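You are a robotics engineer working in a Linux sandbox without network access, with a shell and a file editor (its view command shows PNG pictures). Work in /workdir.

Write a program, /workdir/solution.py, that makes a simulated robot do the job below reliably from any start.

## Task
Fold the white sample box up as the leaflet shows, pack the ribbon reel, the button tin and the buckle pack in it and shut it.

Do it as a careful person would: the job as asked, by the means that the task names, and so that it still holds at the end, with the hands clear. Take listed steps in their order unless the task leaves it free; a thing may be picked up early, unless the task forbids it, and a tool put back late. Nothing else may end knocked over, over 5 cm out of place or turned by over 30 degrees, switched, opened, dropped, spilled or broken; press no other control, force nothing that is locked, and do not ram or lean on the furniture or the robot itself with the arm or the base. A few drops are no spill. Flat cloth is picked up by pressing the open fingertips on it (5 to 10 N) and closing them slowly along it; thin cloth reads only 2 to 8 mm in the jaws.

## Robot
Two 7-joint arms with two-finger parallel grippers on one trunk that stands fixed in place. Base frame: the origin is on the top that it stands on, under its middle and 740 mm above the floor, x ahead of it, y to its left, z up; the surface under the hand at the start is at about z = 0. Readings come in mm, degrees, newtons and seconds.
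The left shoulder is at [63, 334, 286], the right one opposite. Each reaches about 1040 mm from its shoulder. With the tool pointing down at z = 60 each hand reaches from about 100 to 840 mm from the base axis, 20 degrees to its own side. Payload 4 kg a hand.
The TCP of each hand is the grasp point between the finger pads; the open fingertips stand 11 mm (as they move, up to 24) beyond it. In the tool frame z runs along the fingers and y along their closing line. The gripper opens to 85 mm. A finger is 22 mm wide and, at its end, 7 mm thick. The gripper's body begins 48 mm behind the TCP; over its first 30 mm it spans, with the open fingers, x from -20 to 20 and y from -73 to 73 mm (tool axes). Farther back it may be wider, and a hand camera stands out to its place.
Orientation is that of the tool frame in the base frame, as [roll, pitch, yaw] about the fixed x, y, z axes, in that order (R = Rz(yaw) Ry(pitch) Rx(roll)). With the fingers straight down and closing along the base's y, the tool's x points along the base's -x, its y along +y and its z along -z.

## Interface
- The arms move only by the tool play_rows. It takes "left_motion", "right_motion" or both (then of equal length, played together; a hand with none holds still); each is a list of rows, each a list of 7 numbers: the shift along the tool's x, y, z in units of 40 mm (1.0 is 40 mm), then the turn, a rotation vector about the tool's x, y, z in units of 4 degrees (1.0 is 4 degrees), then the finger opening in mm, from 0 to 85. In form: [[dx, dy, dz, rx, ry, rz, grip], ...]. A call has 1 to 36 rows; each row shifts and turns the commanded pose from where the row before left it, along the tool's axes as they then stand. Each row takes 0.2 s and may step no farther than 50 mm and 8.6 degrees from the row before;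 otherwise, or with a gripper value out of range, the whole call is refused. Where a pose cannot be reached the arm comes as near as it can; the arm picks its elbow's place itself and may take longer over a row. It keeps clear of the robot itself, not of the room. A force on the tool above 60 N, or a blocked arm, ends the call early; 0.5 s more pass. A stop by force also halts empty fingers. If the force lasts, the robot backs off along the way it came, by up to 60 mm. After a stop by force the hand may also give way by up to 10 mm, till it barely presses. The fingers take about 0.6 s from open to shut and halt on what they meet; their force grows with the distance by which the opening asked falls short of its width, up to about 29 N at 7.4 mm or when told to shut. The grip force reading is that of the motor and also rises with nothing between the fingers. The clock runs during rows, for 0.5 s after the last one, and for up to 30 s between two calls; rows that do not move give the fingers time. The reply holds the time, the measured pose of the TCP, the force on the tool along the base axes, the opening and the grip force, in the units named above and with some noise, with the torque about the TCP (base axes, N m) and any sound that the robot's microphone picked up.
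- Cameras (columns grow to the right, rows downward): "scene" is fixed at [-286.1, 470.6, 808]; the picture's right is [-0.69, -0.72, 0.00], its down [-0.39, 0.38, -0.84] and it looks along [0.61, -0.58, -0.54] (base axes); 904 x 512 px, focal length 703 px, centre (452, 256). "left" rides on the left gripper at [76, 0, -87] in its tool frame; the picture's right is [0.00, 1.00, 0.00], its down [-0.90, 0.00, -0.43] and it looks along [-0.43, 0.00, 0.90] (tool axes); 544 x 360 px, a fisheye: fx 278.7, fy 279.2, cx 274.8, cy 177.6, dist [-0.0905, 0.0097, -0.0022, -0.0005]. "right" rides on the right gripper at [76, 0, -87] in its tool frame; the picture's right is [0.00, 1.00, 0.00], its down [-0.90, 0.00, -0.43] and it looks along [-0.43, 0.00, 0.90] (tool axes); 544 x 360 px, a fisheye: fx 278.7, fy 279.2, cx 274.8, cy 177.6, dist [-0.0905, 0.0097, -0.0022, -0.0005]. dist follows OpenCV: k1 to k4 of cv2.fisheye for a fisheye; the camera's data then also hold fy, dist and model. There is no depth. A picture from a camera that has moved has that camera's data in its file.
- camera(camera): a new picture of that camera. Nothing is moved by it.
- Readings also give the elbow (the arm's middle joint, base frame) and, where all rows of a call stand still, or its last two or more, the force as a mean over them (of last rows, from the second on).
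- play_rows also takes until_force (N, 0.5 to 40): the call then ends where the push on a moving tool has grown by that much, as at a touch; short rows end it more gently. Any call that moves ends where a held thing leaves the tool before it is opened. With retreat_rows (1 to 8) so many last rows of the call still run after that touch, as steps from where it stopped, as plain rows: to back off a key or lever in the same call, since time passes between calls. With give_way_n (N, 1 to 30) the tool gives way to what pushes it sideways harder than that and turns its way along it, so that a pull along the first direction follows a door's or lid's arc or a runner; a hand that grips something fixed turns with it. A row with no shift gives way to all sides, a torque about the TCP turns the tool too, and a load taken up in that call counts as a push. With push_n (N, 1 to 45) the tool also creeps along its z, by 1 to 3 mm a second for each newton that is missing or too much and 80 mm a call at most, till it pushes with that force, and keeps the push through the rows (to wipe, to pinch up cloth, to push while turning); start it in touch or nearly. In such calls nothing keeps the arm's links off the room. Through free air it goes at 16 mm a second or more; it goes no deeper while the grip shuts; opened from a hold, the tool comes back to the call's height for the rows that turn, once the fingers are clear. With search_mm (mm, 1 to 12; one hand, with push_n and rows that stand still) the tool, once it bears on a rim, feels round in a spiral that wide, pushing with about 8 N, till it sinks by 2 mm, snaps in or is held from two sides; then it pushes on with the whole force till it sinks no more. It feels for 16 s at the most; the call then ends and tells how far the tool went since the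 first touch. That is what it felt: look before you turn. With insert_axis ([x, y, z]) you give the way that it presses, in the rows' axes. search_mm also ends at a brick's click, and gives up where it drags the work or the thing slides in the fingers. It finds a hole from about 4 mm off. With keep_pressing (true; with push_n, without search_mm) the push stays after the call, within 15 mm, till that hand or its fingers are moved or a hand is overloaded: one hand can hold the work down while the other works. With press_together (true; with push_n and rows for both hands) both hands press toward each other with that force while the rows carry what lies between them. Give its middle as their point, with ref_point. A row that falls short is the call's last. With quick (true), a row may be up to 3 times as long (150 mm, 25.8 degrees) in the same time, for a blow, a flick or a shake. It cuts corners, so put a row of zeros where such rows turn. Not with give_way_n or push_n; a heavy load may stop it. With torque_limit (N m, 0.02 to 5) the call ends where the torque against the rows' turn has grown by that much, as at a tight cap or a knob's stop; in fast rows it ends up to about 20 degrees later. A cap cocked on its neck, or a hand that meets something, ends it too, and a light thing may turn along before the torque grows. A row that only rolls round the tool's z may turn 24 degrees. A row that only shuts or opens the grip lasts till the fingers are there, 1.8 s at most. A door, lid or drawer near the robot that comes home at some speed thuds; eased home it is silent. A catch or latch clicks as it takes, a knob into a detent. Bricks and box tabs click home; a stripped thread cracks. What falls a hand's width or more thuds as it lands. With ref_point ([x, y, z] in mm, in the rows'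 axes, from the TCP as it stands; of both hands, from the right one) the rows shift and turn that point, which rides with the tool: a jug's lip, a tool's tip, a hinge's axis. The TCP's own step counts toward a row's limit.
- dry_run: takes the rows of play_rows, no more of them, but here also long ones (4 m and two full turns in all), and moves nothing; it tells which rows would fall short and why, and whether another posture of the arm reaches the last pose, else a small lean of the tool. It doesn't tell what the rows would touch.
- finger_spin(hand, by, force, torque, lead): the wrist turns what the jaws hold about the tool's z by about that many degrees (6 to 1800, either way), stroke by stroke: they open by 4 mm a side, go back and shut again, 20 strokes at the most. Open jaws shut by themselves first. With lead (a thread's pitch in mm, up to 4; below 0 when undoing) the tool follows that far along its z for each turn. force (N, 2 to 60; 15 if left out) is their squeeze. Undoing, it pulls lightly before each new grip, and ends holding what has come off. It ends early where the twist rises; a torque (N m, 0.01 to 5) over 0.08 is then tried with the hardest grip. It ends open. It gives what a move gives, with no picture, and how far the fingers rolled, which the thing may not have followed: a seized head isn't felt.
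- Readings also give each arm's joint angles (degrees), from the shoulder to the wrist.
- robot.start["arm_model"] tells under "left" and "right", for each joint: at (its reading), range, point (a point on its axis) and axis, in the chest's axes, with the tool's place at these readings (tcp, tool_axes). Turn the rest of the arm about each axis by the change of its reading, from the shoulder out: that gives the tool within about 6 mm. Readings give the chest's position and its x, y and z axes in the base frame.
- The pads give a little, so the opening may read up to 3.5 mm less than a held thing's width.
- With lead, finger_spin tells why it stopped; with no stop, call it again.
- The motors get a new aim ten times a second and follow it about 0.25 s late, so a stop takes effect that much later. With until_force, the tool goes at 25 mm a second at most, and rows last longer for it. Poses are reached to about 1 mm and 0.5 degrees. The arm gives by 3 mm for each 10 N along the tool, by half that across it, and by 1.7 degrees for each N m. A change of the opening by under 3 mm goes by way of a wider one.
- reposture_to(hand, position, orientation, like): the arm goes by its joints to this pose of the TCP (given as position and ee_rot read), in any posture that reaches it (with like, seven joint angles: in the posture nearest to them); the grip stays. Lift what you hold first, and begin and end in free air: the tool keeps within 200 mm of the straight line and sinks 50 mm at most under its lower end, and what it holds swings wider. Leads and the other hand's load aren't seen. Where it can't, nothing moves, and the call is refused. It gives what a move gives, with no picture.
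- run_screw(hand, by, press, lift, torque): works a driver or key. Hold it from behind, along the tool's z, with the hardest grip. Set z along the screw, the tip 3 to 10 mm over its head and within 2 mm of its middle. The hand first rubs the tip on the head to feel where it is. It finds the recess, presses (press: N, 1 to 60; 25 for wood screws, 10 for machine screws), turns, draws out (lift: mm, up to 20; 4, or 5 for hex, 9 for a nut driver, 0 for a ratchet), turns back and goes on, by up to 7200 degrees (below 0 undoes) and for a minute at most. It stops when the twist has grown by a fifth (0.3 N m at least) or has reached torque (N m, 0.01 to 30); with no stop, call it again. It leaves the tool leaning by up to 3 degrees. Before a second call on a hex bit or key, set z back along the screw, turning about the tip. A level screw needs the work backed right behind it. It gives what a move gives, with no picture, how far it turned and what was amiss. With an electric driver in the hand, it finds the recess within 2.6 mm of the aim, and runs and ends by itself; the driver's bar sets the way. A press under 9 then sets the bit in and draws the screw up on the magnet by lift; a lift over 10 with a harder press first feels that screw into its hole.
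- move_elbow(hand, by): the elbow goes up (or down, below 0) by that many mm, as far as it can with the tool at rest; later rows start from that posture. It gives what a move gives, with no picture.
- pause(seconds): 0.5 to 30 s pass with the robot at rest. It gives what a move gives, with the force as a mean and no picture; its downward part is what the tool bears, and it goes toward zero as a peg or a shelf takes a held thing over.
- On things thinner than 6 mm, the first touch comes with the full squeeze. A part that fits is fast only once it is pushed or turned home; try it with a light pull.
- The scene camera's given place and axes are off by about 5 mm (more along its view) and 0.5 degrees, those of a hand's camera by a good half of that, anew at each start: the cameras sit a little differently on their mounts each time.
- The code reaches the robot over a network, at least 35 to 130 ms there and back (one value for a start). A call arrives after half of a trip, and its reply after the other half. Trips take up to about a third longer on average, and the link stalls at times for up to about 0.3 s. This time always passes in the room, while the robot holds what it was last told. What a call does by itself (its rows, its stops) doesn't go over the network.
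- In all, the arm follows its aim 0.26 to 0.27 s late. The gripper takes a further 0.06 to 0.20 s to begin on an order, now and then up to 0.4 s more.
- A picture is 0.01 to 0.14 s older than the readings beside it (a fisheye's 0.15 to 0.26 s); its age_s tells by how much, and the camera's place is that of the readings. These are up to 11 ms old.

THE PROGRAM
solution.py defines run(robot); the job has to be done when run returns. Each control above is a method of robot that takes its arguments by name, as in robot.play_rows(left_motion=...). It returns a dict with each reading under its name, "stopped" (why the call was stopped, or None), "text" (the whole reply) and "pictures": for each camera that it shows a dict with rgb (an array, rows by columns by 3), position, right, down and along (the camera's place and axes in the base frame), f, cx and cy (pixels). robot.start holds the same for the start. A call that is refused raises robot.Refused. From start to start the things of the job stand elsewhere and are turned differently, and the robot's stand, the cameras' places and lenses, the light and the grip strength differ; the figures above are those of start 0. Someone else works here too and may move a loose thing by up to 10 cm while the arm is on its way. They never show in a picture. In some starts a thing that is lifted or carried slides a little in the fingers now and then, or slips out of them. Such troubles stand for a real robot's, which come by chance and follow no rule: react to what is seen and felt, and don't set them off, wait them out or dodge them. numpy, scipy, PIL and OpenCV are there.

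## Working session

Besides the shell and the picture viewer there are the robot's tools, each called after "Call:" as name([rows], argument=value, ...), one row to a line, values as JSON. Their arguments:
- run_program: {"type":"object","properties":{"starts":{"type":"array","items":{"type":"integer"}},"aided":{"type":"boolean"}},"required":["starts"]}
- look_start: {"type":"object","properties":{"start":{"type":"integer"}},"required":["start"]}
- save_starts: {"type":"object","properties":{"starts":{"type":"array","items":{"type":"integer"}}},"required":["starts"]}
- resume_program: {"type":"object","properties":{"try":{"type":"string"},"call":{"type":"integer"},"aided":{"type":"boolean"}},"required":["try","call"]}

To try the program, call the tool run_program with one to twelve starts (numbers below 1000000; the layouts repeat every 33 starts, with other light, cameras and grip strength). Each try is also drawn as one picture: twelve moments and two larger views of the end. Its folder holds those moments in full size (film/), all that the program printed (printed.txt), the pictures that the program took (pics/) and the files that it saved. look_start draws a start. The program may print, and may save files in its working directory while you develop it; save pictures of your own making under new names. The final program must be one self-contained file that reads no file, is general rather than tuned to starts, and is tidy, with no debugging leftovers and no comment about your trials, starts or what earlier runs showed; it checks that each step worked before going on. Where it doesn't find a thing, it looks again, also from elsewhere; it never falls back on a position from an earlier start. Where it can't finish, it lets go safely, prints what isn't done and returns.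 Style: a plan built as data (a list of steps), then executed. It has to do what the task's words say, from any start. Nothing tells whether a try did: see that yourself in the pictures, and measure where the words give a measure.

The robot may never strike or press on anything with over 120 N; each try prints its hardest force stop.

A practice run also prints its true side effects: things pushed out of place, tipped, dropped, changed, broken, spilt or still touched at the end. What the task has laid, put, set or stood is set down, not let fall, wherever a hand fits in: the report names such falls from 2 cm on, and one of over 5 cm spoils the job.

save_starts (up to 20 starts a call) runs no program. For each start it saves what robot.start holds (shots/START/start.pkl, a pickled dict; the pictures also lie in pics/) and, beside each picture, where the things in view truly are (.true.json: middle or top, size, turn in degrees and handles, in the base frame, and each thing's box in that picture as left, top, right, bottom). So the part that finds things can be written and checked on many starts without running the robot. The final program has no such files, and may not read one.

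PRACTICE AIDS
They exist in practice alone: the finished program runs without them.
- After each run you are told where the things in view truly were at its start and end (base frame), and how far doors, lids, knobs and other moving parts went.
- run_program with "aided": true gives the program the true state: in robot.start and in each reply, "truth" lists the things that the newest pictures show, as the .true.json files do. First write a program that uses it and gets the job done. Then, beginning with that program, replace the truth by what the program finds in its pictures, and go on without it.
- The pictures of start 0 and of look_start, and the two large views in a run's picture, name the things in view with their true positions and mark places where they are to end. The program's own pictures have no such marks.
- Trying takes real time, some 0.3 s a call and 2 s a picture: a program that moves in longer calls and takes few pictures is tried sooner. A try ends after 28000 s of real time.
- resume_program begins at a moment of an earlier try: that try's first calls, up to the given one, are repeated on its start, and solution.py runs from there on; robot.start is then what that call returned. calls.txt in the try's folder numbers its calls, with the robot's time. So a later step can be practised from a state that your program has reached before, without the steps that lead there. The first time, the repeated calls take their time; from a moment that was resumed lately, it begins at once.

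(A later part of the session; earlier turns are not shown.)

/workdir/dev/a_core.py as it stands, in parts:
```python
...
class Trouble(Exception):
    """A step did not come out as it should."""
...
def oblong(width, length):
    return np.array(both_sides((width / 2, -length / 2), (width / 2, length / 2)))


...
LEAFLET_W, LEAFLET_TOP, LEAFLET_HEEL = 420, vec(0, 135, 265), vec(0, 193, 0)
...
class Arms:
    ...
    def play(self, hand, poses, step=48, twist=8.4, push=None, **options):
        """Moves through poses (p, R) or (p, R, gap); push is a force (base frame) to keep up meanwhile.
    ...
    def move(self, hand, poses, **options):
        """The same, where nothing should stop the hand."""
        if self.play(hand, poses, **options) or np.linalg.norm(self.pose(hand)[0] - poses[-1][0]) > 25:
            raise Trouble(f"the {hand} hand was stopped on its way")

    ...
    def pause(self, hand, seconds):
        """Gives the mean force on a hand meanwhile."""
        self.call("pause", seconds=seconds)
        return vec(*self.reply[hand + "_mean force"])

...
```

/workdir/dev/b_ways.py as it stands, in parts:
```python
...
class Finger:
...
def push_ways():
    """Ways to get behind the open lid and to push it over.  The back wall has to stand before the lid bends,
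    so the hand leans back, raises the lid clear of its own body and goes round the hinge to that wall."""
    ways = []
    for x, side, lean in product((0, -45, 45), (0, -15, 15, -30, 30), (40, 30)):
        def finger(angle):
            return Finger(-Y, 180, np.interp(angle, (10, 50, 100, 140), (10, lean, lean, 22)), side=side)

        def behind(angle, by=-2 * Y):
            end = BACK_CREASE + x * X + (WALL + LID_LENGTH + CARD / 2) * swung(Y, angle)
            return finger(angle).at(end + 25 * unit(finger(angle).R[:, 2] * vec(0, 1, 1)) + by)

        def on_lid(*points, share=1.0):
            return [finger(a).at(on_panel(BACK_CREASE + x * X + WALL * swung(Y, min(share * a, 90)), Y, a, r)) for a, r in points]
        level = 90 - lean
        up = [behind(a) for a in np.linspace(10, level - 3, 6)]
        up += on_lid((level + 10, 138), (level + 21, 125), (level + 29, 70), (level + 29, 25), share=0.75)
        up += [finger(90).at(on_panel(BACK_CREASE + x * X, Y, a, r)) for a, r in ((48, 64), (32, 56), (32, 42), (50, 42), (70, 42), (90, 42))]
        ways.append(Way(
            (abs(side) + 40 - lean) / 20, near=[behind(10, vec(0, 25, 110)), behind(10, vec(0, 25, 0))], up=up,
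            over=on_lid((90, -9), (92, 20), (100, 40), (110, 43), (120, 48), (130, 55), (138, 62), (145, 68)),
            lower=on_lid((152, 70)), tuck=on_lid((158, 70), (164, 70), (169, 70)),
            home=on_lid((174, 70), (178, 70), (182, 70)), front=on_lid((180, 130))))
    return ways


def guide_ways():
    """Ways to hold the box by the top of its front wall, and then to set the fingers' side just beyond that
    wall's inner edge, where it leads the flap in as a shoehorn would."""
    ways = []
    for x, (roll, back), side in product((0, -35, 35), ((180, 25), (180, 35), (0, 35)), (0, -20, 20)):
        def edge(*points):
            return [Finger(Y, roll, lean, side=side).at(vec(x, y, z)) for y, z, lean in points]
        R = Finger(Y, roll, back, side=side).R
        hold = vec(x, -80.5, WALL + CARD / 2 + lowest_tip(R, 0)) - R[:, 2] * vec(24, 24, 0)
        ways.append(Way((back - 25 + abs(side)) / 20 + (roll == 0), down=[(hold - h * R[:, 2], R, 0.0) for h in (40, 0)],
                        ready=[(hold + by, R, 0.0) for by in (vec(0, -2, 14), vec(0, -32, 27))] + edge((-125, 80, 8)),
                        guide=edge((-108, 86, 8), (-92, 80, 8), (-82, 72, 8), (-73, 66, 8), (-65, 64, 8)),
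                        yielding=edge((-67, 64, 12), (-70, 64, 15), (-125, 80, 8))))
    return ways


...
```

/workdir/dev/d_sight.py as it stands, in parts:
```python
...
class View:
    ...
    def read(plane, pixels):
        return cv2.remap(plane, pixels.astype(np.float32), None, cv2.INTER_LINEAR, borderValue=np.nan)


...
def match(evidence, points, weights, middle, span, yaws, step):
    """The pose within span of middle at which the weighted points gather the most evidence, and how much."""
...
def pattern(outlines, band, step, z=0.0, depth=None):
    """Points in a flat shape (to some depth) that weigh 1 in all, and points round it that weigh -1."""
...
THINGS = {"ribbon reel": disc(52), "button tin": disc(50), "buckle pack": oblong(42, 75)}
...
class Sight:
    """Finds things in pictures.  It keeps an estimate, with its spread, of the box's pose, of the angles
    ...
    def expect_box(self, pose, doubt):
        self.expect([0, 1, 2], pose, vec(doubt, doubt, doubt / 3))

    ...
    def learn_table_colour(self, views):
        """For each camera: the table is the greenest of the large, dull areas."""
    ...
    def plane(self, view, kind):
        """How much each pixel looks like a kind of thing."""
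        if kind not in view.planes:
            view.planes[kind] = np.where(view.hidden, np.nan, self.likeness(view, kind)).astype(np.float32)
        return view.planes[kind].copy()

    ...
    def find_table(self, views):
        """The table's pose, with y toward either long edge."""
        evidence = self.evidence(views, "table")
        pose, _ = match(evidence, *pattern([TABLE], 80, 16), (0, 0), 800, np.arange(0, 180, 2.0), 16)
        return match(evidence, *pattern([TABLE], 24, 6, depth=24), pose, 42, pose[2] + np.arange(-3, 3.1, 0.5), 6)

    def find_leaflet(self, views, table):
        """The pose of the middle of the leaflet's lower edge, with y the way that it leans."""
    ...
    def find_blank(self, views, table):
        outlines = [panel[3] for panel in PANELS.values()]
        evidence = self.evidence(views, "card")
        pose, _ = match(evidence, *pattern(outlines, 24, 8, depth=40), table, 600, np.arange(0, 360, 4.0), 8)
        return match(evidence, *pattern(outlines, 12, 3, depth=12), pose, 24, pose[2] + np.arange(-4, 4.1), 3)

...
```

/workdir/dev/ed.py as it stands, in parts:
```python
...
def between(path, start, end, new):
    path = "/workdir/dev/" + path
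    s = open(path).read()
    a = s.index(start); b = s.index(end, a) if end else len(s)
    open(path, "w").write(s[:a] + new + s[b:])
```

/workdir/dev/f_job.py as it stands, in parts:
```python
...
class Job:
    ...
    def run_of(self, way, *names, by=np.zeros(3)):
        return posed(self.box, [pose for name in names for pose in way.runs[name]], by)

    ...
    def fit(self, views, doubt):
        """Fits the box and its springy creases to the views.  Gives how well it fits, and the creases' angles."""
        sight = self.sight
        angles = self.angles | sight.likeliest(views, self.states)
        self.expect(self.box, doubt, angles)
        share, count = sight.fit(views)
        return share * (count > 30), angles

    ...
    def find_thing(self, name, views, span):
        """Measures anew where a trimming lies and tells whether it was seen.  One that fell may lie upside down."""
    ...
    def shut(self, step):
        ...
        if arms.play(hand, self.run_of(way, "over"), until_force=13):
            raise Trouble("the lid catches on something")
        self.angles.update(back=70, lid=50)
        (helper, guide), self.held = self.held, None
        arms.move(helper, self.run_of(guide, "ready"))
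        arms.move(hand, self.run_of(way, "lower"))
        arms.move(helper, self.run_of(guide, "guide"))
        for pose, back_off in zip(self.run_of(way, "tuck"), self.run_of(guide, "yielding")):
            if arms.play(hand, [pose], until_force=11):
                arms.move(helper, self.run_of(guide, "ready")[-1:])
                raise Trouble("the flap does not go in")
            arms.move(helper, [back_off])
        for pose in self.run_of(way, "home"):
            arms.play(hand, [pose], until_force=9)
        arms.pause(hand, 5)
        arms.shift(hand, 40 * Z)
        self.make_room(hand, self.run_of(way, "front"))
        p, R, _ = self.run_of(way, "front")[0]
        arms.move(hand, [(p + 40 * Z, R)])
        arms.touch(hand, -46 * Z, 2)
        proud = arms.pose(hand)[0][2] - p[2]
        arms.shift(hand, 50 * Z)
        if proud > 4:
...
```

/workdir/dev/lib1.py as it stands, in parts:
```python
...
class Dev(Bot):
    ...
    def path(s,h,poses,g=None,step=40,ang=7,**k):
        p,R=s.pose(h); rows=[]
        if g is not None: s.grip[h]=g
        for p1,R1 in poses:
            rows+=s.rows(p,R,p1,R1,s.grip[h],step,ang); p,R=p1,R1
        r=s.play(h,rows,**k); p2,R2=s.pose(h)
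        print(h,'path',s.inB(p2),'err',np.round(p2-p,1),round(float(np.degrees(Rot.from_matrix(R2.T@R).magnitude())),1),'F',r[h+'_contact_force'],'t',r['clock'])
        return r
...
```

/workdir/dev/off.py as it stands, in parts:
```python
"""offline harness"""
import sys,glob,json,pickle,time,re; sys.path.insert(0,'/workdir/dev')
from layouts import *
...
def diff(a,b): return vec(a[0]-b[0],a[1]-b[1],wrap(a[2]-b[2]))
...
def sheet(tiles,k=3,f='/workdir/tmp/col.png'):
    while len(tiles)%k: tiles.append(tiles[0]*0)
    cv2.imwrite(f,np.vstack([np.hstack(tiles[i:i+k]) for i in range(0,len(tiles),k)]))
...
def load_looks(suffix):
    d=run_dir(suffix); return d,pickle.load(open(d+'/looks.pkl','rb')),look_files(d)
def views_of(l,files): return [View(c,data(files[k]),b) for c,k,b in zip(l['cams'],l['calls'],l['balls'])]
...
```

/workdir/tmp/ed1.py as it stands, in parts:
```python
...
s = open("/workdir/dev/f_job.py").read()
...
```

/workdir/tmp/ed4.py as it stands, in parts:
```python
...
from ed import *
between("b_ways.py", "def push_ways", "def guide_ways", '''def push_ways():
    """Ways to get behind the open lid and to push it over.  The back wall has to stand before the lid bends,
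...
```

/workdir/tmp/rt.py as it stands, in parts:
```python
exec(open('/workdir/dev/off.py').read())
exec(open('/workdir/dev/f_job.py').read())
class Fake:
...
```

```bash
cd /workdir; python3 - <<'E'
import sys; sys.path.insert(0,'/workdir/dev'); from ed import *
sub('b_ways.py','tuck=on_lid((158, 70), (164, 70), (169, 70))','tuck=on_lid((158, 70), (163, 70), (168, 70))')
sub('b_ways.py','(-73, 66, 8), (-65, 64, 8)),','(-74, 66, 8), (-66, 64, 8)),')
sub('b_ways.py','edge((-67, 64, 12), (-70, 64, 15), (-125, 80, 8))','edge((-69, 64, 12), (-72, 64, 16), (-125, 80, 8))')
between('f_job.py','            if arms.play(hand, [pose], until_force=11):','        arms.pause(hand, 5)','''            arms.play(hand, [pose], until_force=11)
            arms.move(helper, [back_off])
        for pose in self.run_of(way, "home"):
            if arms.play(hand, [pose], until_force=9) and arms.pose(hand)[0][2] > pose[0][2] + 6.5:
                raise Trouble("the flap does not go in")
''')
E
cat dev/d_sight.py; cat dev/off.py
```

```text
# ---------------------------------------------------------------- seeing

CAMERAS = HANDS + ("scene",)


class View:
    """A picture as planes of lightness and colour; what the robot itself hides is NaN in them."""

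    def __init__(self, camera, data, balls):
        self.camera = camera
        self.position = vec(*data["position"])
        self.axes = np.array([data[key] for key in ("right", "down", "along")])
        self.focal, self.centre = vec(data["f"], data.get("fy", data["f"])), vec(data["cx"], data["cy"])
        self.lens = data.get("dist")
        rgb = data["rgb"].astype(np.float32)
        red, green, blue = np.log(cv2.GaussianBlur(rgb, (0, 0), 1.2) + 4).transpose(2, 0, 1)
        self.light = np.log(cv2.GaussianBlur(rgb, (0, 0), 0.6).mean(2) + 4)
        self.green, self.warm, self.red = green - 0.58 * red - 0.42 * blue, red - blue, red - green
        self.plain = (np.maximum(red, green) < np.log(246)) & (self.light > np.log(60)) & (self.warm < 0.48)
        self.rays = self.cast_rays()
        self.hidden = self.covered(balls)
        self.light[self.hidden] = np.nan
        self.planes = {}

    def bent(self, angle):
        """How far from the middle, in focal lengths, a ray at this angle to the axis lands."""
        if self.lens is None:
            return np.tan(np.minimum(angle, 1.4))
        return angle * np.polyval([*self.lens[::-1], 1], np.minimum(angle, 1.3) ** 2)

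    def cast_rays(self):
        """The directions of every third pixel."""
        height, width = self.light.shape
        flat = (np.mgrid[1:height:3, 1:width:3][::-1].transpose(1, 2, 0) - self.centre) / self.focal
        angles = np.linspace(0, 1.3, 200)
        angle = np.interp(np.linalg.norm(flat, axis=2), self.bent(angles), angles)[..., None]
        return np.dstack([np.sin(angle) * unit(flat + 1e-9), np.cos(angle)]) @ self.axes

    def in_full(self, mask):
        return cv2.resize(mask.astype(np.uint8), self.light.shape[::-1], interpolation=cv2.INTER_NEAREST) > 0

    def covered(self, balls):
        to = balls[:, :3] - self.position
        grazing = (to ** 2).sum(1) - balls[:, 3] ** 2
        apart = grazing > 45 ** 2
        return self.in_full((self.rays @ to[apart].T > np.sqrt(grazing[apart])).any(2) | (self.rays @ self.axes[2] < cos(59)))

    def bare_table(self, room):
        """The pixels that would show the table if the box were not there."""
        heights = np.arange(0, min(self.position[2], 280), 35)
        points = self.position + np.multiply.outer(heights - self.position[2], self.rays / np.minimum(self.rays[..., 2:], -1e-3))
        return self.in_full((room.on_table(points[0]) > 8) & (room.look_up(room.space, points) > 15).all(0)) & ~self.hidden

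    def project(self, points, error=np.zeros(6)):
        """Pixels of points; error is the shift and turn of the camera on its mount."""
        q = ((points - self.position) @ self.axes.T - error[:3]) @ turn(error[3:])
        off_axis = np.hypot(q[..., :1], q[..., 1:2]) + 1e-9
        return self.centre + self.focal * q[..., :2] / off_axis * self.bent(np.arctan2(off_axis, q[..., 2:]))

    @staticmethod
    def read(plane, pixels):
        return cv2.remap(plane, pixels.astype(np.float32), None, cv2.INTER_LINEAR, borderValue=np.nan)


def mean_seen(values):
    return np.nansum(values, 0) / np.maximum(np.isfinite(values).sum(0), 1)


def level_grid(middle, cells, step, z=0.0):
    """Points (x, y, 3) of a level square with so many cells each way from its middle."""
    grid = np.mgrid[-cells:cells + 1, -cells:cells + 1, :1][..., 0].transpose(1, 2, 0) * float(step)
    return grid + vec(middle[0], middle[1], z)


def match(evidence, points, weights, middle, span, yaws, step):
    """The pose within span of middle at which the weighted points gather the most evidence, and how much."""
    cells, rim = int(span / step), int(np.hypot(points[:, 0], points[:, 1]).max() / step) + 1
    scores = np.zeros((len(yaws), 2 * cells + 1, 2 * cells + 1))
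    for z in np.unique(points[:, 2]):
        layer = evidence(level_grid(middle, cells + rim, step, z)).astype(np.float32)
        here = points[:, 2] == z
        for score, yaw in zip(scores, yaws):
            kernel = np.zeros((2 * rim + 1, 2 * rim + 1), np.float32)
            np.add.at(kernel, tuple(np.round(points[here] @ spin(yaw).T / step).astype(int).T[:2] + rim), weights[here])
            score += cv2.matchTemplate(layer, kernel, cv2.TM_CCORR)
    k, i, j = np.unravel_index(scores.argmax(), scores.shape)
    return vec(middle[0] + (i - cells) * step, middle[1] + (j - cells) * step, yaws[k]), scores.max()


def pattern(outlines, band, step, z=0.0, depth=None):
    """Points in a flat shape (to some depth) that weigh 1 in all, and points round it that weigh -1."""
    grid = level_grid((0, 0), int((max(abs(o).max() for o in outlines) + band) / step) + 1, step, z)
    filled = ndimage.binary_closing(np.any([inside(o, grid) for o in outlines], 0))
    core = filled & (ndimage.distance_transform_edt(filled) * step <= (depth or np.inf))
    ring = ~filled & (ndimage.distance_transform_edt(~filled) * step <= band)
    return grid[core | ring], (core / core.sum() - ring / ring.sum())[core | ring]


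THINGS = {"ribbon reel": disc(52), "button tin": disc(50), "buckle pack": oblong(42, 75)}
COLOURED = {"ribbon reel": [disc(43)], "button tin": [disc(50)],
            "buckle pack": [oblong(42, 20) + vec(0, y) for y in (-27.5, 27.5)]}
CREASES = [name for name in PANELS if name != "floor"]


def card_rim(step=7):
    """For each panel, points along its edge as cut and the direction out of the panel at each."""
    rims = {}
    for name, (*_, outline) in PANELS.items():
        corners = np.c_[outline, np.full(len(outline), CARD / 2)]
        points, outward = [], []
        for a, b in zip(corners, np.roll(corners, -1, 0)):
            run = along(a, b, step)[1:-1]
            normal = np.cross(unit(b - a), Z)
            points += [*run]
            outward += [normal * np.sign(normal @ (a - corners.mean(0)))] * len(run)
        rims[name] = np.array(points), np.array(outward)
    tabs = rims["inner"][0]
    tabs[(tabs[:, 1] == INNER_END) & (abs(abs(tabs[:, 0]) - 53) < 18), 1] -= 2.8
    return rims


RIMS = card_rim()


def pierced(outline, eye, rays):
    """Which of the rays from an eye pass through a panel; all in the panel's own frame."""
    corners = np.c_[outline, np.zeros(len(outline))]
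    normals = np.cross(np.roll(corners, -1, 0) - corners, Z)
    normals = np.vstack([normals * np.sign(normals[0] @ (corners[0] - corners.mean(0))), -Z, Z])
    gaps = ((np.vstack([corners, 0 * Z, CARD * Z]) - eye) * normals).sum(1)
    rates = rays @ normals.T + 1e-9
    return np.where(rates < 0, gaps / rates, 0).max(1) < np.where(rates > 0, gaps / rates, np.inf).min(1)


class Sight:
    """Finds things in pictures.  It keeps an estimate, with its spread, of the box's pose, of the angles
    of its creases and of how each camera sits on its mount."""

    def __init__(self):
        self.state = np.zeros(3 + len(CREASES) + 6 * len(CAMERAS))
        self.spread = np.diag(np.r_[np.full(3 + len(CREASES), 0.2), [1.6, 1.6, 3.6, 0.2, 0.2, 0.25] * 2, 6, 6, 10, 0.6, 0.6, 0.6] ** 2)
        self.table_green, self.room = {}, None

    @property
    def box(self):
        return self.state[:3].copy()

    @property
    def angles(self):
        return dict(zip(CREASES, self.state[3:]))

    @staticmethod
    def mount(camera):
        return 3 + len(CREASES) + 6 * CAMERAS.index(camera) + np.arange(6)

    def expect(self, index, value, doubt):
        self.state[index] = value
        self.spread[index, :] = self.spread[:, index] = 0
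        self.spread[index, index] = np.square(doubt)

    def expect_box(self, pose, doubt):
        self.expect([0, 1, 2], pose, vec(doubt, doubt, doubt / 3))

    def expect_angle(self, name, angle, doubt):
        self.expect(3 + CREASES.index(name), angle, doubt)

    def learn_table_colour(self, views):
        """For each camera: the table is the greenest of the large, dull areas."""
        for camera in CAMERAS:
            green = np.concatenate([v.green[v.plain & ~v.hidden] for v in views if v.camera == camera])
            counts, edges = np.histogram(green, 200, (-0.1, 0.1))
            counts = ndimage.gaussian_filter1d(counts.astype(float), 2)
            peaks = np.flatnonzero((counts == ndimage.maximum_filter1d(counts, 9)) & (counts > 0.2 * counts.max()))
            self.table_green[camera] = edges[peaks[-1]]

    def plane(self, view, kind):
        """How much each pixel looks like a kind of thing."""
        if kind not in view.planes:
            view.planes[kind] = np.where(view.hidden, np.nan, self.likeness(view, kind)).astype(np.float32)
        return view.planes[kind].copy()

    def likeness(self, view, kind):
        tint = view.green - self.table_green[view.camera]
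        table = view.plain & (abs(tint) < 0.014) & ~view.hidden
        usual, warmth = (np.median(view.light[table]), np.median(view.warm[table])) if table.sum() > 2000 else (5.0, 0.25)
        table &= view.light < usual + 0.27
        if kind == "table":
            return table
        if kind == "anything":
            return np.ones_like(tint)
        if kind == "coloured":
            return (abs(tint) > 0.07) | (view.warm > warmth + 0.25)
        if kind == "card":
            return 1.0 * (~table & (view.light > usual + 0.05) & (view.warm < 0.42)) - table
        if kind == "covered table":
            signs = [(view.light - usual - 0.28) / 0.04, (-0.011 - tint) / 0.005, (view.warm - warmth - 0.13) / 0.05]
            return np.clip(np.max(signs, 0), -1, 1) * (view.light > usual - 1) * (view.bare_table(self.room) if self.room else 1)
        if kind == "board":
            value = np.clip((usual - view.light) / 0.3, -0.5, 1) + np.clip(tint / 0.025, -1, 1)
            return np.where((abs(tint) > 0.07) | (view.warm > 0.48), 1, value)
        if kind == "ribbon reel":
            return (view.red > 0.5) & (tint < -0.25) & (view.warm - view.red < 0.25)
        if kind == "button tin":
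            return ndimage.binary_fill_holes((tint > 0.075) & (view.red < 0.03) & (abs(view.warm - 0.18) < 0.22))
        return (view.warm < -0.1) & (tint < -0.03)

    def pixels(self, view, points):
        return view.project(points, self.state[self.mount(view.camera)])

    def silhouette(self, view, angles=()):
        """Where the box should be in a view, with some of its creases at other angles."""
        mask = np.zeros(view.light.shape, np.uint8)
        for name, (R, t) in panel_frames({**self.angles, **dict(angles)}).items():
            border = self.pixels(view, place(self.box, BORDERS[name] @ R.T + t))
            cv2.fillPoly(mask, [np.round(border * 8).astype(np.int32)], 1, shift=3)
        return mask

    def evidence(self, views, kind, at_box=None):
        """A function that tells how much points of the room look like a kind of thing in these views;
        at_box is what the box's own pixels are to count as."""
        planes = [self.plane(view, kind) for view in views]
        for view, plane in zip(views, planes if at_box is not None else []):
            plane[cv2.dilate(self.silhouette(view), np.ones((7, 7), np.uint8)) > view.hidden] = at_box
        return lambda points: mean_seen(np.array([v.read(plane, self.pixels(v, points)) for v, plane in zip(views, planes)]))

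    def find_table(self, views):
        """The table's pose, with y toward either long edge."""
        evidence = self.evidence(views, "table")
        pose, _ = match(evidence, *pattern([TABLE], 80, 16), (0, 0), 800, np.arange(0, 180, 2.0), 16)
        return match(evidence, *pattern([TABLE], 24, 6, depth=24), pose, 42, pose[2] + np.arange(-3, 3.1, 0.5), 6)

    def find_leaflet(self, views, table):
        """The pose of the middle of the leaflet's lower edge, with y the way that it leans."""
        points, weights = pattern([oblong(LEAFLET_W, 264)], 33, 11)
        height = np.round((points[:, 1] + 132) / 33) / 9
        points = points[:, :1] * X + (height + 1 / 18)[:, None] * LEAFLET_TOP
        points[:, 2] = np.maximum(points[:, 2], 0)
        evidence = self.evidence(views, "card", -1)
        yaws = table[2] + np.r_[np.arange(-48, 49, 6), np.arange(132, 229, 6)]
        pose, _ = match(evidence, points, weights, table, 500, yaws, 12)
        return match(evidence, points, weights, pose, 25, pose[2] + np.arange(-6, 6.1, 1.5), 5)

    def find_blank(self, views, table):
        outlines = [panel[3] for panel in PANELS.values()]
        evidence = self.evidence(views, "card")
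        pose, _ = match(evidence, *pattern(outlines, 24, 8, depth=40), table, 600, np.arange(0, 360, 4.0), 8)
        return match(evidence, *pattern(outlines, 12, 3, depth=12), pose, 24, pose[2] + np.arange(-4, 4.1), 3)

    def find_thing(self, views, name, middle, span, base, by_colour=True):
        """The pose of a trimming that rests at the height base, told by its colour or else by its outline."""
        evidence = self.evidence(views, name) if by_colour else self.evidence(views, "covered table", -1)
        outlines, top, round_ = COLOURED[name] if by_colour else [THINGS[name]], base + THING_HEIGHT, len(THINGS[name]) > 4
        yaws = [0.0] if round_ else np.arange(0, 180, 12.0)
        pose, _ = match(evidence, *pattern(outlines, 20, 4, top), middle, span, yaws, 4)
        yaws = [0.0] if round_ else pose[2] + np.arange(-14, 15, 2)
        pose, score = match(evidence, *pattern(outlines, 8, 1, top - 6), pose, 14, yaws, 1)
        return pose, score if by_colour else score - 0.45

    def find_board(self, views, middle):
        return match(self.evidence(views, "board"), *pattern([BOARD], 12, 3, BOARD_HEIGHT, 18), middle, 120,
                     np.arange(0, 180, 2.0), 3)

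    def find_clutter(self, views, table, board):
        """Points of the table where something coloured lies, other than on the board, and unseen ones next to them."""
        grid = place(table, level_grid((0, 0), 125, 6))
        bare, coloured, seen = (self.evidence(views, kind)(grid) for kind in ("table", "coloured", "anything"))
        elsewhere = (oblong_distance(BOARD, unplace(board, grid)) > 25) & (oblong_distance(TABLE, unplace(table, grid)) < 0)
        covered = ndimage.binary_opening((coloured > bare + 0.1) & elsewhere, np.ones((7, 7)))
        return grid[ndimage.binary_dilation(covered, iterations=15, mask=(seen == 0) & elsewhere)]

    def outline(self, view):
        """Where the box's outline should run in a view: a function of the state that gives its points in
        the box frame, and the direction out of the box at each, in the picture."""
        eye, frames = unplace(self.box, view.position), panel_frames(self.angles)
        faces, ends, owners = [], [], []
        for name, (R, t) in frames.items():
            rim, outward = RIMS[name]
            sight = rim - (eye - t) @ R
            face = rim - CARD / 2 * np.sign(sight[:, 2] * (sight * outward).sum(1))[:, None] * Z
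            past = unit(np.cross(sight, np.cross(outward, Z)))
            past *= np.sign((past * outward).sum(1))[:, None]
            faces.append(face)
            ends.append(np.array([face, face + np.cross(outward, Z), face + 0.4 * past]) @ R.T + t)
            owners += [name] * len(rim)
        ends = np.concatenate(ends, 1)
        at, ahead, out = self.pixels(view, place(self.box, ends))
        normal = unit((ahead - at)[:, ::-1] * vec(1, -1) + 1e-9)
        normal *= np.sign((normal * (out - at)).sum(1))[:, None]
        beside = view.read(np.float32(self.silhouette(view)), at[:, None] + vec(-5, -3, 3.5, 6)[:, None] * normal[:, None])
        which = (beside[:, :2] > 0.5).all(1) & (beside[:, 2:] < 0.5).all(1)
        for name, (R, t) in frames.items():
            which[which] = ~pierced(PANELS[name][3], (eye - t) @ R, (ends[2, which] - eye) @ R)
        faces, owners = np.vstack(faces)[which], np.array(owners)[which]

        def points(state):
            return np.vstack([faces[owners == name] @ R.T + t for name, (R, t) in panel_frames(dict(zip(CREASES, state[3:]))).items()])
        return points, normal[which]

    def search(self, views, span):
        """Moves the estimate, by up to span, to where the outline best parts card from table."""
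        planes = [self.plane(view, "covered table") for view in views]
        for step in (span / 12, span / 40):
            offsets = np.mgrid[-12:13, -12:13, -6:7].reshape(3, -1).T * vec(step, step, step / 3)
            poses, score = self.box + offsets, np.zeros(len(offsets))
            for view, plane in zip(views, planes):
                points, normal = self.outline(view)
                if len(normal):
                    at = self.pixels(view, place_each(poses, points(self.state)[::3]))
                    across = (2 + 0.6 * step) * normal[::3]
                    score += np.nansum(view.read(plane, at - across) - view.read(plane, at + across), 1)
            self.expect_box(poses[score.argmax()], 1.5 * step)

    def favours(self, views, angles, rather_than):
        """From -1 to 1: how much better one set of angles than another explains the views."""
        votes = []
        for view in views:
            sign = self.silhouette(view, angles).astype(int) - self.silhouette(view, rather_than)
            clear = cv2.erode(np.uint8(sign != 0), np.ones((5, 5), np.uint8)) > view.hidden
            votes.append((sign * self.plane(view, "covered table"))[clear])
        votes = np.concatenate(votes)
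        return votes.sum() / (np.count_nonzero(votes) + 200)

    def likeliest(self, views, candidates):
        """Of some sets of the creases' angles, the one that best parts card from table; or none, if none is
        clearly better than the estimate."""
        planes = [np.nan_to_num(self.plane(view, "covered table")) for view in views] if candidates else []

        def score(angles):
            return sum(np.vdot(self.silhouette(view, angles), plane) for view, plane in zip(views, planes)) + 100 * (not angles)
        return max([{}, *candidates], key=score)

    def edges(self, view, reach):
        """Measures across the outline for a step in lightness that parts card from table.  Gives the offsets
        found, how they change with the state, and how many places were in view."""
        points, normal = self.outline(view)
        if not len(normal):
            return np.zeros(0), np.zeros((0, len(self.state))), 0

        def pixels(state):
            return view.project(place(state[:3], points(state)), state[self.mount(view.camera)])
        at = pixels(self.state)
        steps = np.arange(-reach - 5, reach + 5.1, 0.5)
        across = at[:, None] + steps[:, None] * normal[:, None]
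        lines = np.exp(view.read(view.light, across[:, 6:-6]))
        seen = np.isfinite(lines).all(1)
        lines = np.nan_to_num(lines, nan=1.0)
        covered = np.nan_to_num(view.read(self.plane(view, "covered table"), across))
        parting = np.clip(ndimage.correlate1d(covered, np.repeat([1, 0, -1], (7, 3, 7)) / 14, 1)[:, 8:-8], 0, 1)
        fall, steps = (lines[:, :-4] - lines[:, 4:]) / lines.max(1, keepdims=True), steps[8:-8]
        merit = np.sqrt(abs(fall)) * np.where(fall > 0, 1, parting) * (0.3 + parting)
        best = (merit * (1 - 0.5 * (steps / (reach + 1)) ** 2))[:, 2:-2].argmax(1) + 2
        peak = np.take_along_axis(fall, best[:, None] + np.arange(-2, 3), 1)
        peak *= np.sign(peak[:, 2:3])
        _, slope, curve = np.polynomial.polynomial.polyfit(np.linspace(-1, 1, 5), peak.T, 2)
        summit = -slope / np.minimum(2 * curve, -1e-6)
        offset = steps[best] + summit
        good = seen & (peak[:, 2] > 0.05) & (abs(summit) < 0.8) & (lines.min(1) > 40)
        slopes = np.zeros((len(at), len(self.state)))
        for i in np.r_[:3 + len(CREASES), self.mount(view.camera)]:
            slopes[:, i] = ((pixels(self.state + 0.1 * np.eye(len(self.state))[i]) - at) * normal).sum(1) / 0.1
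        return offset[good], slopes[good], seen.sum()

    def fit(self, views):
        """Improves the estimate by the box's outline in these views.  Gives the share of the outline that
        agrees with it, and how many places of it were in view."""
        before, belief = self.state.copy(), np.linalg.inv(self.spread)
        for reach, scale in ((10, 4.0), (6, 2.0), (4, 1.0), (3, 0.7)):
            offsets, slopes, counts = zip(*[self.edges(view, reach) for view in views])
            offsets, slopes, change = np.concatenate(offsets), np.vstack(slopes), np.zeros(len(before))
            for _ in range(6):
                misfit = offsets - slopes @ change
                weighted = slopes.T / (1 + (misfit / scale) ** 2) ** 2 / (2.5 * scale) ** 2
                knowledge = belief + weighted @ slopes
                change = np.linalg.solve(knowledge, weighted @ offsets + belief @ (before - self.state))
            self.state += change
        self.spread = np.linalg.inv(knowledge)
        return (abs(misfit) < 1.5).sum() / max(sum(counts), 1), sum(counts)
"""offline harness"""
import sys,glob,json,pickle,time,re; sys.path.insert(0,'/workdir/dev')
from layouts import *
for f in ('a_core','d_sight','b_ways','e_plan'): exec(open(f'/workdir/dev/{f}.py').read())
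np.set_printoptions(precision=1,suppress=True,linewidth=200)
def data(f):
    c=json.load(open(f[:-4]+'.json')); c['rgb']=np.ascontiguousarray(cv2.imread(f)[...,::-1]); return c
CAM_AT=vec(76,0,-87); CAM_AX=np.array([[0,1,0],[-0.903,0,-0.43],[-0.43,0,0.903]])
def tool_of(c):
    R=np.array([c[k] for k in ('right','down','along')]).T@CAM_AX
    return vec(*c['position'])-R@CAM_AT,R
def balls_of(tools,gap=85):
    out=[FIXED_BALLS]
    for h,(p,R) in tools.items():
        out.append(np.c_[arm_centres(h,hand_centres(p[None],R[None],gap),posture(h,p[None],R[None])[1])[0],ARM_RADII])
    return np.vstack(out)
def survey_views(n):
    fs=sorted(glob.glob(f'/workdir/runs/048_start{n}/pics/*.png')); cs=[(f[:-4].split('_')[-1],data(f)) for f in fs]
    tools={h:tool_of(c) for h,c in cs[:2]}; views=[]
    for i,(h,c) in enumerate(cs):
        if i==3: tools['right']=tool_of(cs[6][1])
        if h in HANDS: tools[h]=tool_of(c)
        views.append(View(h,c,balls_of(tools)))
    return views
def true_pose(T):
    b=T['white sample box']; pts=[(vec(0,0),vec(*b['centre'][:2]))]
    for k,(x,y) in {'lid':(0,219.05),'lid flap':(0,322),'inner wall':(0,-169.5),'right side':(122.25,0),'left side':(-122.25,0),'front wall':(0,-112.1),'back wall':(0,112.1),'wall top':(0,-141)}.items():
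        if 'white sample box '+k in T: pts.append((vec(x,y),vec(*T['white sample box '+k]['centre'][:2])))
    a,c=(np.array(v) for v in zip(*pts)); A=(a-a.mean(0))@vec(1,0)+1j*((a-a.mean(0))@vec(0,1)); C=(c-c.mean(0))@np.array([1,1j])
    yaw=np.degrees(np.angle((C*A.conj()).sum())) if len(a)>2 else b['yaw']
    return vec(*(c.mean(0)-spin(yaw)[:2,:2]@a.mean(0)),yaw)
def diff(a,b): return vec(a[0]-b[0],a[1]-b[1],wrap(a[2]-b[2]))
SURVEYS=(33,34,35,36,38,42,43,47,49,50,55,64)
ROOMS=(0,1,2,3,5,9,10,14,16,17,22,31)
def load_room(n):
    d=pickle.load(open(f'/workdir/tmp/room{n}.pkl','rb')); return Room(d['table'],d['leaflet'],d['board'],d['clutter']),d
def draw_room(room,boxes=(),label='',scale=3.0,pts=()):
    nx,ny=int(800/scale),int(460/scale)
    G=place(room.table,np.mgrid[-nx:nx,-ny:ny,:1][...,0].transpose(1,2,0)*scale)
    im=np.dstack([room.look_up(room.plan,G),room.look_up(room.space,G+20*Z),room.look_up(room.space,G+120*Z)]).transpose(1,0,2)[::-1]
    im=np.ascontiguousarray((np.clip(im,0,8)*20+70).astype(np.uint8))
    px=lambda p:(unplace(room.table,p)[...,:2]/scale*vec(1,-1)+vec(nx,ny))
    cv2.polylines(im,[px(place(room.table,np.c_[TABLE,np.zeros(4)])).astype(np.int32)],True,(0,0,0))
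    for h in HANDS:
        cv2.circle(im,tuple(px(SHOULDER[h]).astype(int)),int(715/scale),(0,140,0) if h=='left' else (160,0,160)); cv2.putText(im,h[0].upper(),tuple(px(SHOULDER[h]).astype(int)+[-5,5]),0,0.5,(255,255,255),2)
    cv2.arrowedLine(im,tuple(px(vec(0,0,0)).astype(int)),tuple(px(vec(120,0,0)).astype(int)),(0,0,0))
    for pose,col in boxes:
        for name,(*_,o) in PANELS.items(): cv2.polylines(im,[px(place(pose,np.c_[o,np.zeros(len(o))])).astype(np.int32)],True,col,2 if name=='floor' else 1)
    for p,col in pts: cv2.circle(im,tuple(px(vec(p[0],p[1],0)).astype(int)),1,col,-1)
    cv2.putText(im,label,(5,ny*2-6),0,0.55,(0,0,255),2)
    return im
def sheet(tiles,k=3,f='/workdir/tmp/col.png'):
    while len(tiles)%k: tiles.append(tiles[0]*0)
    cv2.imwrite(f,np.vstack([np.hstack(tiles[i:i+k]) for i in range(0,len(tiles),k)]))
def run_dir(suffix): return sorted(glob.glob(f'/workdir/runs/*{suffix}'))[-1]
def look_files(d):
    calls=[int(l.split()[0]) for l in open(d+'/calls.txt') if 'camera' in l]
    fs=[f for f in sorted(glob.glob(d+'/pics/*.png'),key=lambda f:int(f.split('/')[-1].split('_')[0])) if '/000_' not in f]
    return dict(zip(calls[-len(fs):],fs))
def load_looks(suffix):
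    d=run_dir(suffix); return d,pickle.load(open(d+'/looks.pkl','rb')),look_files(d)
def views_of(l,files): return [View(c,data(files[k]),b) for c,k,b in zip(l['cams'],l['calls'],l['balls'])]
def room_of(d): return Room(*pickle.load(open(sorted(glob.glob(d+'/state*.pkl'))[0],'rb'))['room'])
def sight_of(l,true=False,room=None):
    s=Sight(); s.room=room; s.state,s.spread,s.table_green=l['state'].copy(),l['spread'].copy(),l['green']
    if true:
        for n in CREASES:
            if n in l['T']: s.state[3+CREASES.index(n)]=l['T'][n]['now']
    return s
```

```bash
cd /workdir; cat > tmp/q2.py <<'E'
exec(open('/workdir/dev/off.py').read())
import sys
for suf in sys.argv[1:]:
    d,L,files=load_looks(suf)
    for l in [l for l in L if l['step'] is None]:
        views=views_of(l,files); s=Sight(); s.learn_table_colour(views)
        table,ts=s.find_table(views); blank,bs=s.find_blank(views,table); s.expect_box(blank,10); s.fit(views)
        lf,ls=s.find_leaflet(views,table); T=l['T'].get('sample box leaflet')
        print(suf,len(views),'table',table,round(ts,2),'blank',round(bs,2),'leaflet',lf,round(ls,2),T and (T['centre'],T['yaw']),[round(s.find_thing(views,n,table,750,9)[1],2) for n in THINGS],{k:round(v,3) for k,v in s.table_green.items()},flush=True)
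E
python3 tmp/q2.py 082_start58 082_start61 082_start62 082_start59 082_start57 082_start51 082_start48 082_start39 082_start56 082_start47 082_start52 082_start46 2>&1 | sed 's/np.float64//g'
```

```text
082_start58 7 table [ 310.  -378.   134.5] 0.51 blank 0.91 leaflet [ 298.  -489.   146.5] 0.48 ([249.0, -569.0, 133.0], 148.0) [(0.77), (0.45), (0.66)] {'left': np.float32(0.033), 'right': np.float32(0.028), 'scene': np.float32(0.023)}
082_start58 16 table [ 310.  -378.   134.5] 0.48 blank 0.83 leaflet [ 298. -491.  148.] 0.54 ([249.0, -569.0, 133.0], 148.0) [(0.75), (0.43), (0.65)] {'left': np.float32(0.032), 'right': np.float32(0.029), 'scene': np.float32(0.023)}
082_start61 7 table [ 314. -378.  135.] 0.41 blank 1.12 leaflet [ 345.  -527.   136.5] 0.93 ([279.0, -593.0, 133.0], 136.0) [(0.67), (0.43), (0.59)] {'left': np.float32(0.022), 'right': np.float32(0.026), 'scene': np.float32(0.032)}
082_start62 7 table [ 304. -378.  135.] 0.57 blank 1.25 leaflet [ 359.  -479.   118.5] 1.09 ([279.0, -523.0, 133.0], 118.0) [(0.7), (0.5), (0.56)] {'left': np.float32(0.036), 'right': np.float32(0.028), 'scene': np.float32(0.036)}
082_start59 7 table [458. 240.  45.] 0.58 blank 1.0 leaflet [458. 242. 228.] 1.09 ([529.0, 180.0, 133.0], -131.0) [(0.74), (0.44), (0.58)] {'left': np.float32(0.018), 'right': np.float32(0.018), 'scene': np.float32(0.033)}
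082_start57 7 table [454. 240.  45.] 0.49 blank 0.99 leaflet [500.  240.  229.5] 1.01 ([580.0, 182.0, 133.0], -131.0) [(0.72), (0.48), (0.52)] {'left': np.float32(0.021), 'right': np.float32(0.041), 'scene': np.float32(0.02)}
082_start51 7 table [ 352. -214.   90.] 0.51 blank 0.88 leaflet [ 381.  -125.   262.5] 1.05 ([472.0, -141.0, 133.0], -97.0) [(0.74), (0.46), (0.7)] {'left': np.float32(0.028), 'right': np.float32(0.036), 'scene': np.float32(0.028)}
082_start48 7 table [454. 240.  45.] 0.54 blank 1.18 leaflet [464.  175.  241.5] 1.01 ([543.0, 127.0, 133.0], -119.0) [(0.7), (0.46), (0.67)] {'left': np.float32(0.025), 'right': np.float32(0.041), 'scene': np.float32(0.034)}
082_start39 7 table [448. 240.  45.] 0.57 blank 0.97 leaflet [460.  269.  223.5] 0.98 ([531.0, 201.0, 133.0], -137.0) [(0.83), (0.44), (0.68)] {'left': np.float32(0.007), 'right': np.float32(0.024), 'scene': np.float32(0.007)}
082_start56 7 table [ -6. 268.  90.] 0.57 blank 1.28 leaflet [-90. 256.  96.] 0.83 None [(0.78), (0.43), (0.69)] {'left': np.float32(0.043), 'right': np.float32(0.024), 'scene': np.float32(0.044)}
082_start47 7 table [-102. -138.   90.] 0.61 blank 1.31 leaflet [-150.  -219.    94.5] 0.86 None [(0.68), (0.4), (0.73)] {'left': np.float32(0.012), 'right': np.float32(0.019), 'scene': np.float32(0.014)}
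082_start52 7 table [  0.  264.   90.5] 0.32 blank 0.89 leaflet [-29.  283.   90.5] 0.73 None [(0.68), (0.45), (0.63)] {'left': np.float32(0.04), 'right': np.float32(0.047), 'scene': np.float32(0.029)}
082_start46 7 table [-42.  208.   89.5] 0.43 blank 0.73 leaflet [-69.  182.  101.5] 0.75 None [(0.79), (0.49), (0.54)] {'left': np.float32(0.005), 'right': np.float32(-0.008), 'scene': np.float32(0.001)}
```

```bash
cd /workdir; cat > tmp/q3.py <<'E'
exec(open('/workdir/dev/off.py').read())
d,L,files=load_looks('082_start58'); l=L[0]
views=views_of(l,files); s=Sight(); s.learn_table_colour(views); tiles=[]
for k in (0,3,4,5,6):
    v=views[k]; im=cv2.imread(files[l['calls'][k]]); pl=s.plane(v,'card')
    a=np.dstack([np.nan_to_num(pl*127+128,nan=60)]*3).astype(np.uint8)
    tiles+= [cv2.resize(im,(408,270)),cv2.resize(a,(408,270))]
sheet(tiles[2:],4)
E
python3 tmp/q3.py
```

```text
(no output)
```

View /workdir/tmp/col.png

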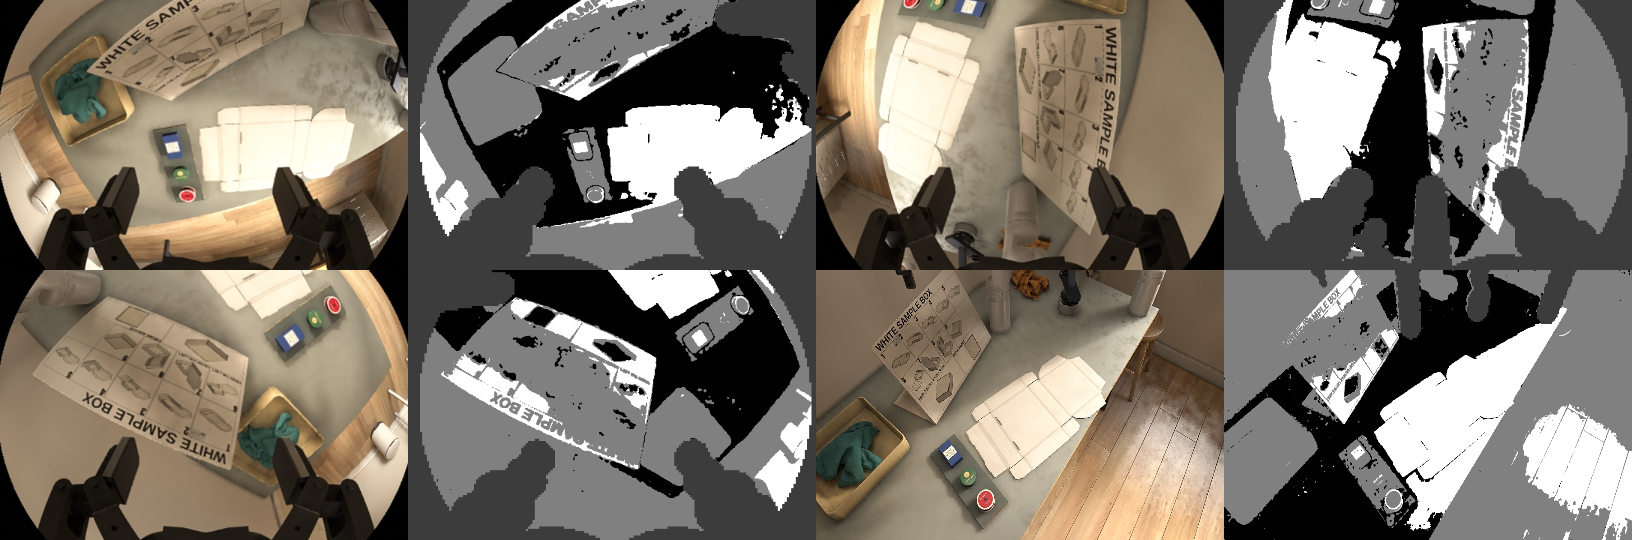

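```bash
cd /workdir; cat > tmp/q4.py <<'E'
exec(open('/workdir/dev/off.py').read())
import sys
plain=Sight.likeness
def likeness(self,view,kind):
    if not kind.startswith('paper'): return plain(self,view,kind)
    tint = view.green - self.table_green[view.camera]
    table = view.plain & (abs(tint) < 0.014) & ~view.hidden
    usual, warmth = (np.median(view.light[table]), np.median(view.warm[table])) if table.sum() > 2000 else (5.0, 0.25)
    table &= view.light < usual + 0.27
    return 1.0 * (~table & (view.light > usual - 0.2) & (view.warm < max(0.42,warmth+0.25)) & (abs(tint)<0.07)) - table
Sight.likeness=likeness
def leaf(s,views,table,kind):
    points, weights = pattern([oblong(LEAFLET_W, 264)], 33, 11)
    height = np.round((points[:, 1] + 132) / 33) / 9
    points = points[:, :1] * X + (height + 1 / 18)[:, None] * LEAFLET_TOP
    points[:, 2] = np.maximum(points[:, 2], 0)
    evidence = s.evidence(views, kind, -1)
    yaws = table[2] + np.r_[np.arange(-48, 49, 6), np.arange(132, 229, 6)]
    a,b=(match(evidence, points, weights, table, 500, y, 12) for y in np.split(yaws,2))
    if b[1]>a[1]: a,b=b,a
    return match(evidence, points, weights, a[0], 25, a[0][2] + np.arange(-6, 6.1, 1.5), 5),b[1]
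for suf in sys.argv[1:]:
    d,L,files=load_looks(suf); l=L[0]
    views=views_of(l,files); s=Sight(); s.learn_table_colour(views)
    table,ts=s.find_table(views); blank,bs=s.find_blank(views,table); s.expect_box(blank,10); s.fit(views)
    (a,sa),oa=leaf(s,views,table,'card'); (b,sb),ob=leaf(s,views,table,'paper')
    print(suf[-7:],f'table {ts:.2f} blank {bs:.2f} card {sa:.2f}/{oa:.2f} paper {sb:.2f}/{ob:.2f}',diff(a,b),flush=True)
E
python3 tmp/q4.py $(cd runs; ls -d 082_* | head -12) > tmp/q4a.txt 2>&1 & python3 tmp/q4.py $(cd runs; ls -d 080_*) > tmp/q4b.txt 2>&1; wait; cat tmp/q4a.txt tmp/q4b.txt
```

```text
start39 table 0.57 blank 0.97 card 0.98/0.58 paper 0.91/0.59 [0. 0. 0.]
start46 table 0.43 blank 0.73 card 0.75/0.50 paper 0.78/0.52 [0. 0. 0.]
start47 table 0.61 blank 1.31 card 0.86/0.51 paper 0.87/0.56 [-19.  15.   0.]
start48 table 0.54 blank 1.18 card 1.01/0.57 paper 0.98/0.54 [0. 0. 0.]
start51 table 0.51 blank 0.88 card 1.05/0.53 paper 0.97/0.54 [5. 5. 0.]
start52 table 0.32 blank 0.89 card 0.73/0.56 paper 0.70/0.57 [ 0. -5. -3.]
start56 table 0.57 blank 1.28 card 0.83/0.58 paper 0.79/0.59 [-34. -22.   0.]
start57 table 0.49 blank 0.99 card 1.01/0.56 paper 0.97/0.58 [10.  5. -3.]
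start58 table 0.51 blank 0.91 card 0.48/0.34 paper 0.77/0.41 [-2.  0.  0.]
start59 table 0.58 blank 1.00 card 1.09/0.67 paper 1.02/0.64 [0. 0. 0.]
start61 table 0.41 blank 1.12 card 0.93/0.44 paper 0.81/0.45 [-12.  -22.    1.5]
start62 table 0.57 blank 1.25 card 1.09/0.60 paper 1.10/0.62 [0. 0. 0.]
start39 table 0.57 blank 0.97 card 0.98/0.56 paper 0.91/0.57 [0. 5. 0.]
start40 table 0.51 blank 1.21 card 0.98/0.58 paper 0.97/0.56 [ 0. -2.  0.]
start41 table 0.54 blank 1.15 card 0.99/0.64 paper 0.92/0.62 [-5. -2.  0.]
start45 table 0.50 blank 0.79 card 0.93/0.51 paper 0.89/0.52 [0. 0. 0.]
start46 table 0.34 blank 0.75 card 0.86/0.56 paper 0.86/0.63 [0. 0. 0.]
start47 table 0.61 blank 1.27 card 0.87/0.49 paper 0.85/0.51 [-5.   0.   4.5]
start48 table 0.54 blank 1.17 card 1.04/0.56 paper 1.01/0.54 [0. 2. 0.]
start51 table 0.50 blank 0.89 card 1.04/0.52 paper 0.97/0.53 [0. 0. 0.]
start52 table 0.32 blank 0.89 card 0.73/0.56 paper 0.71/0.56 [0. 0. 0.]
start53 table 0.41 blank 0.97 card 0.98/0.53 paper 0.92/0.54 [0. 0. 0.]
start56 table 0.57 blank 1.25 card 0.81/0.57 paper 0.80/0.60 [-34. -17.   0.]
start64 table 0.39 blank 1.43 card 0.94/0.43 paper 0.91/0.42 [0. 0. 0.]
```

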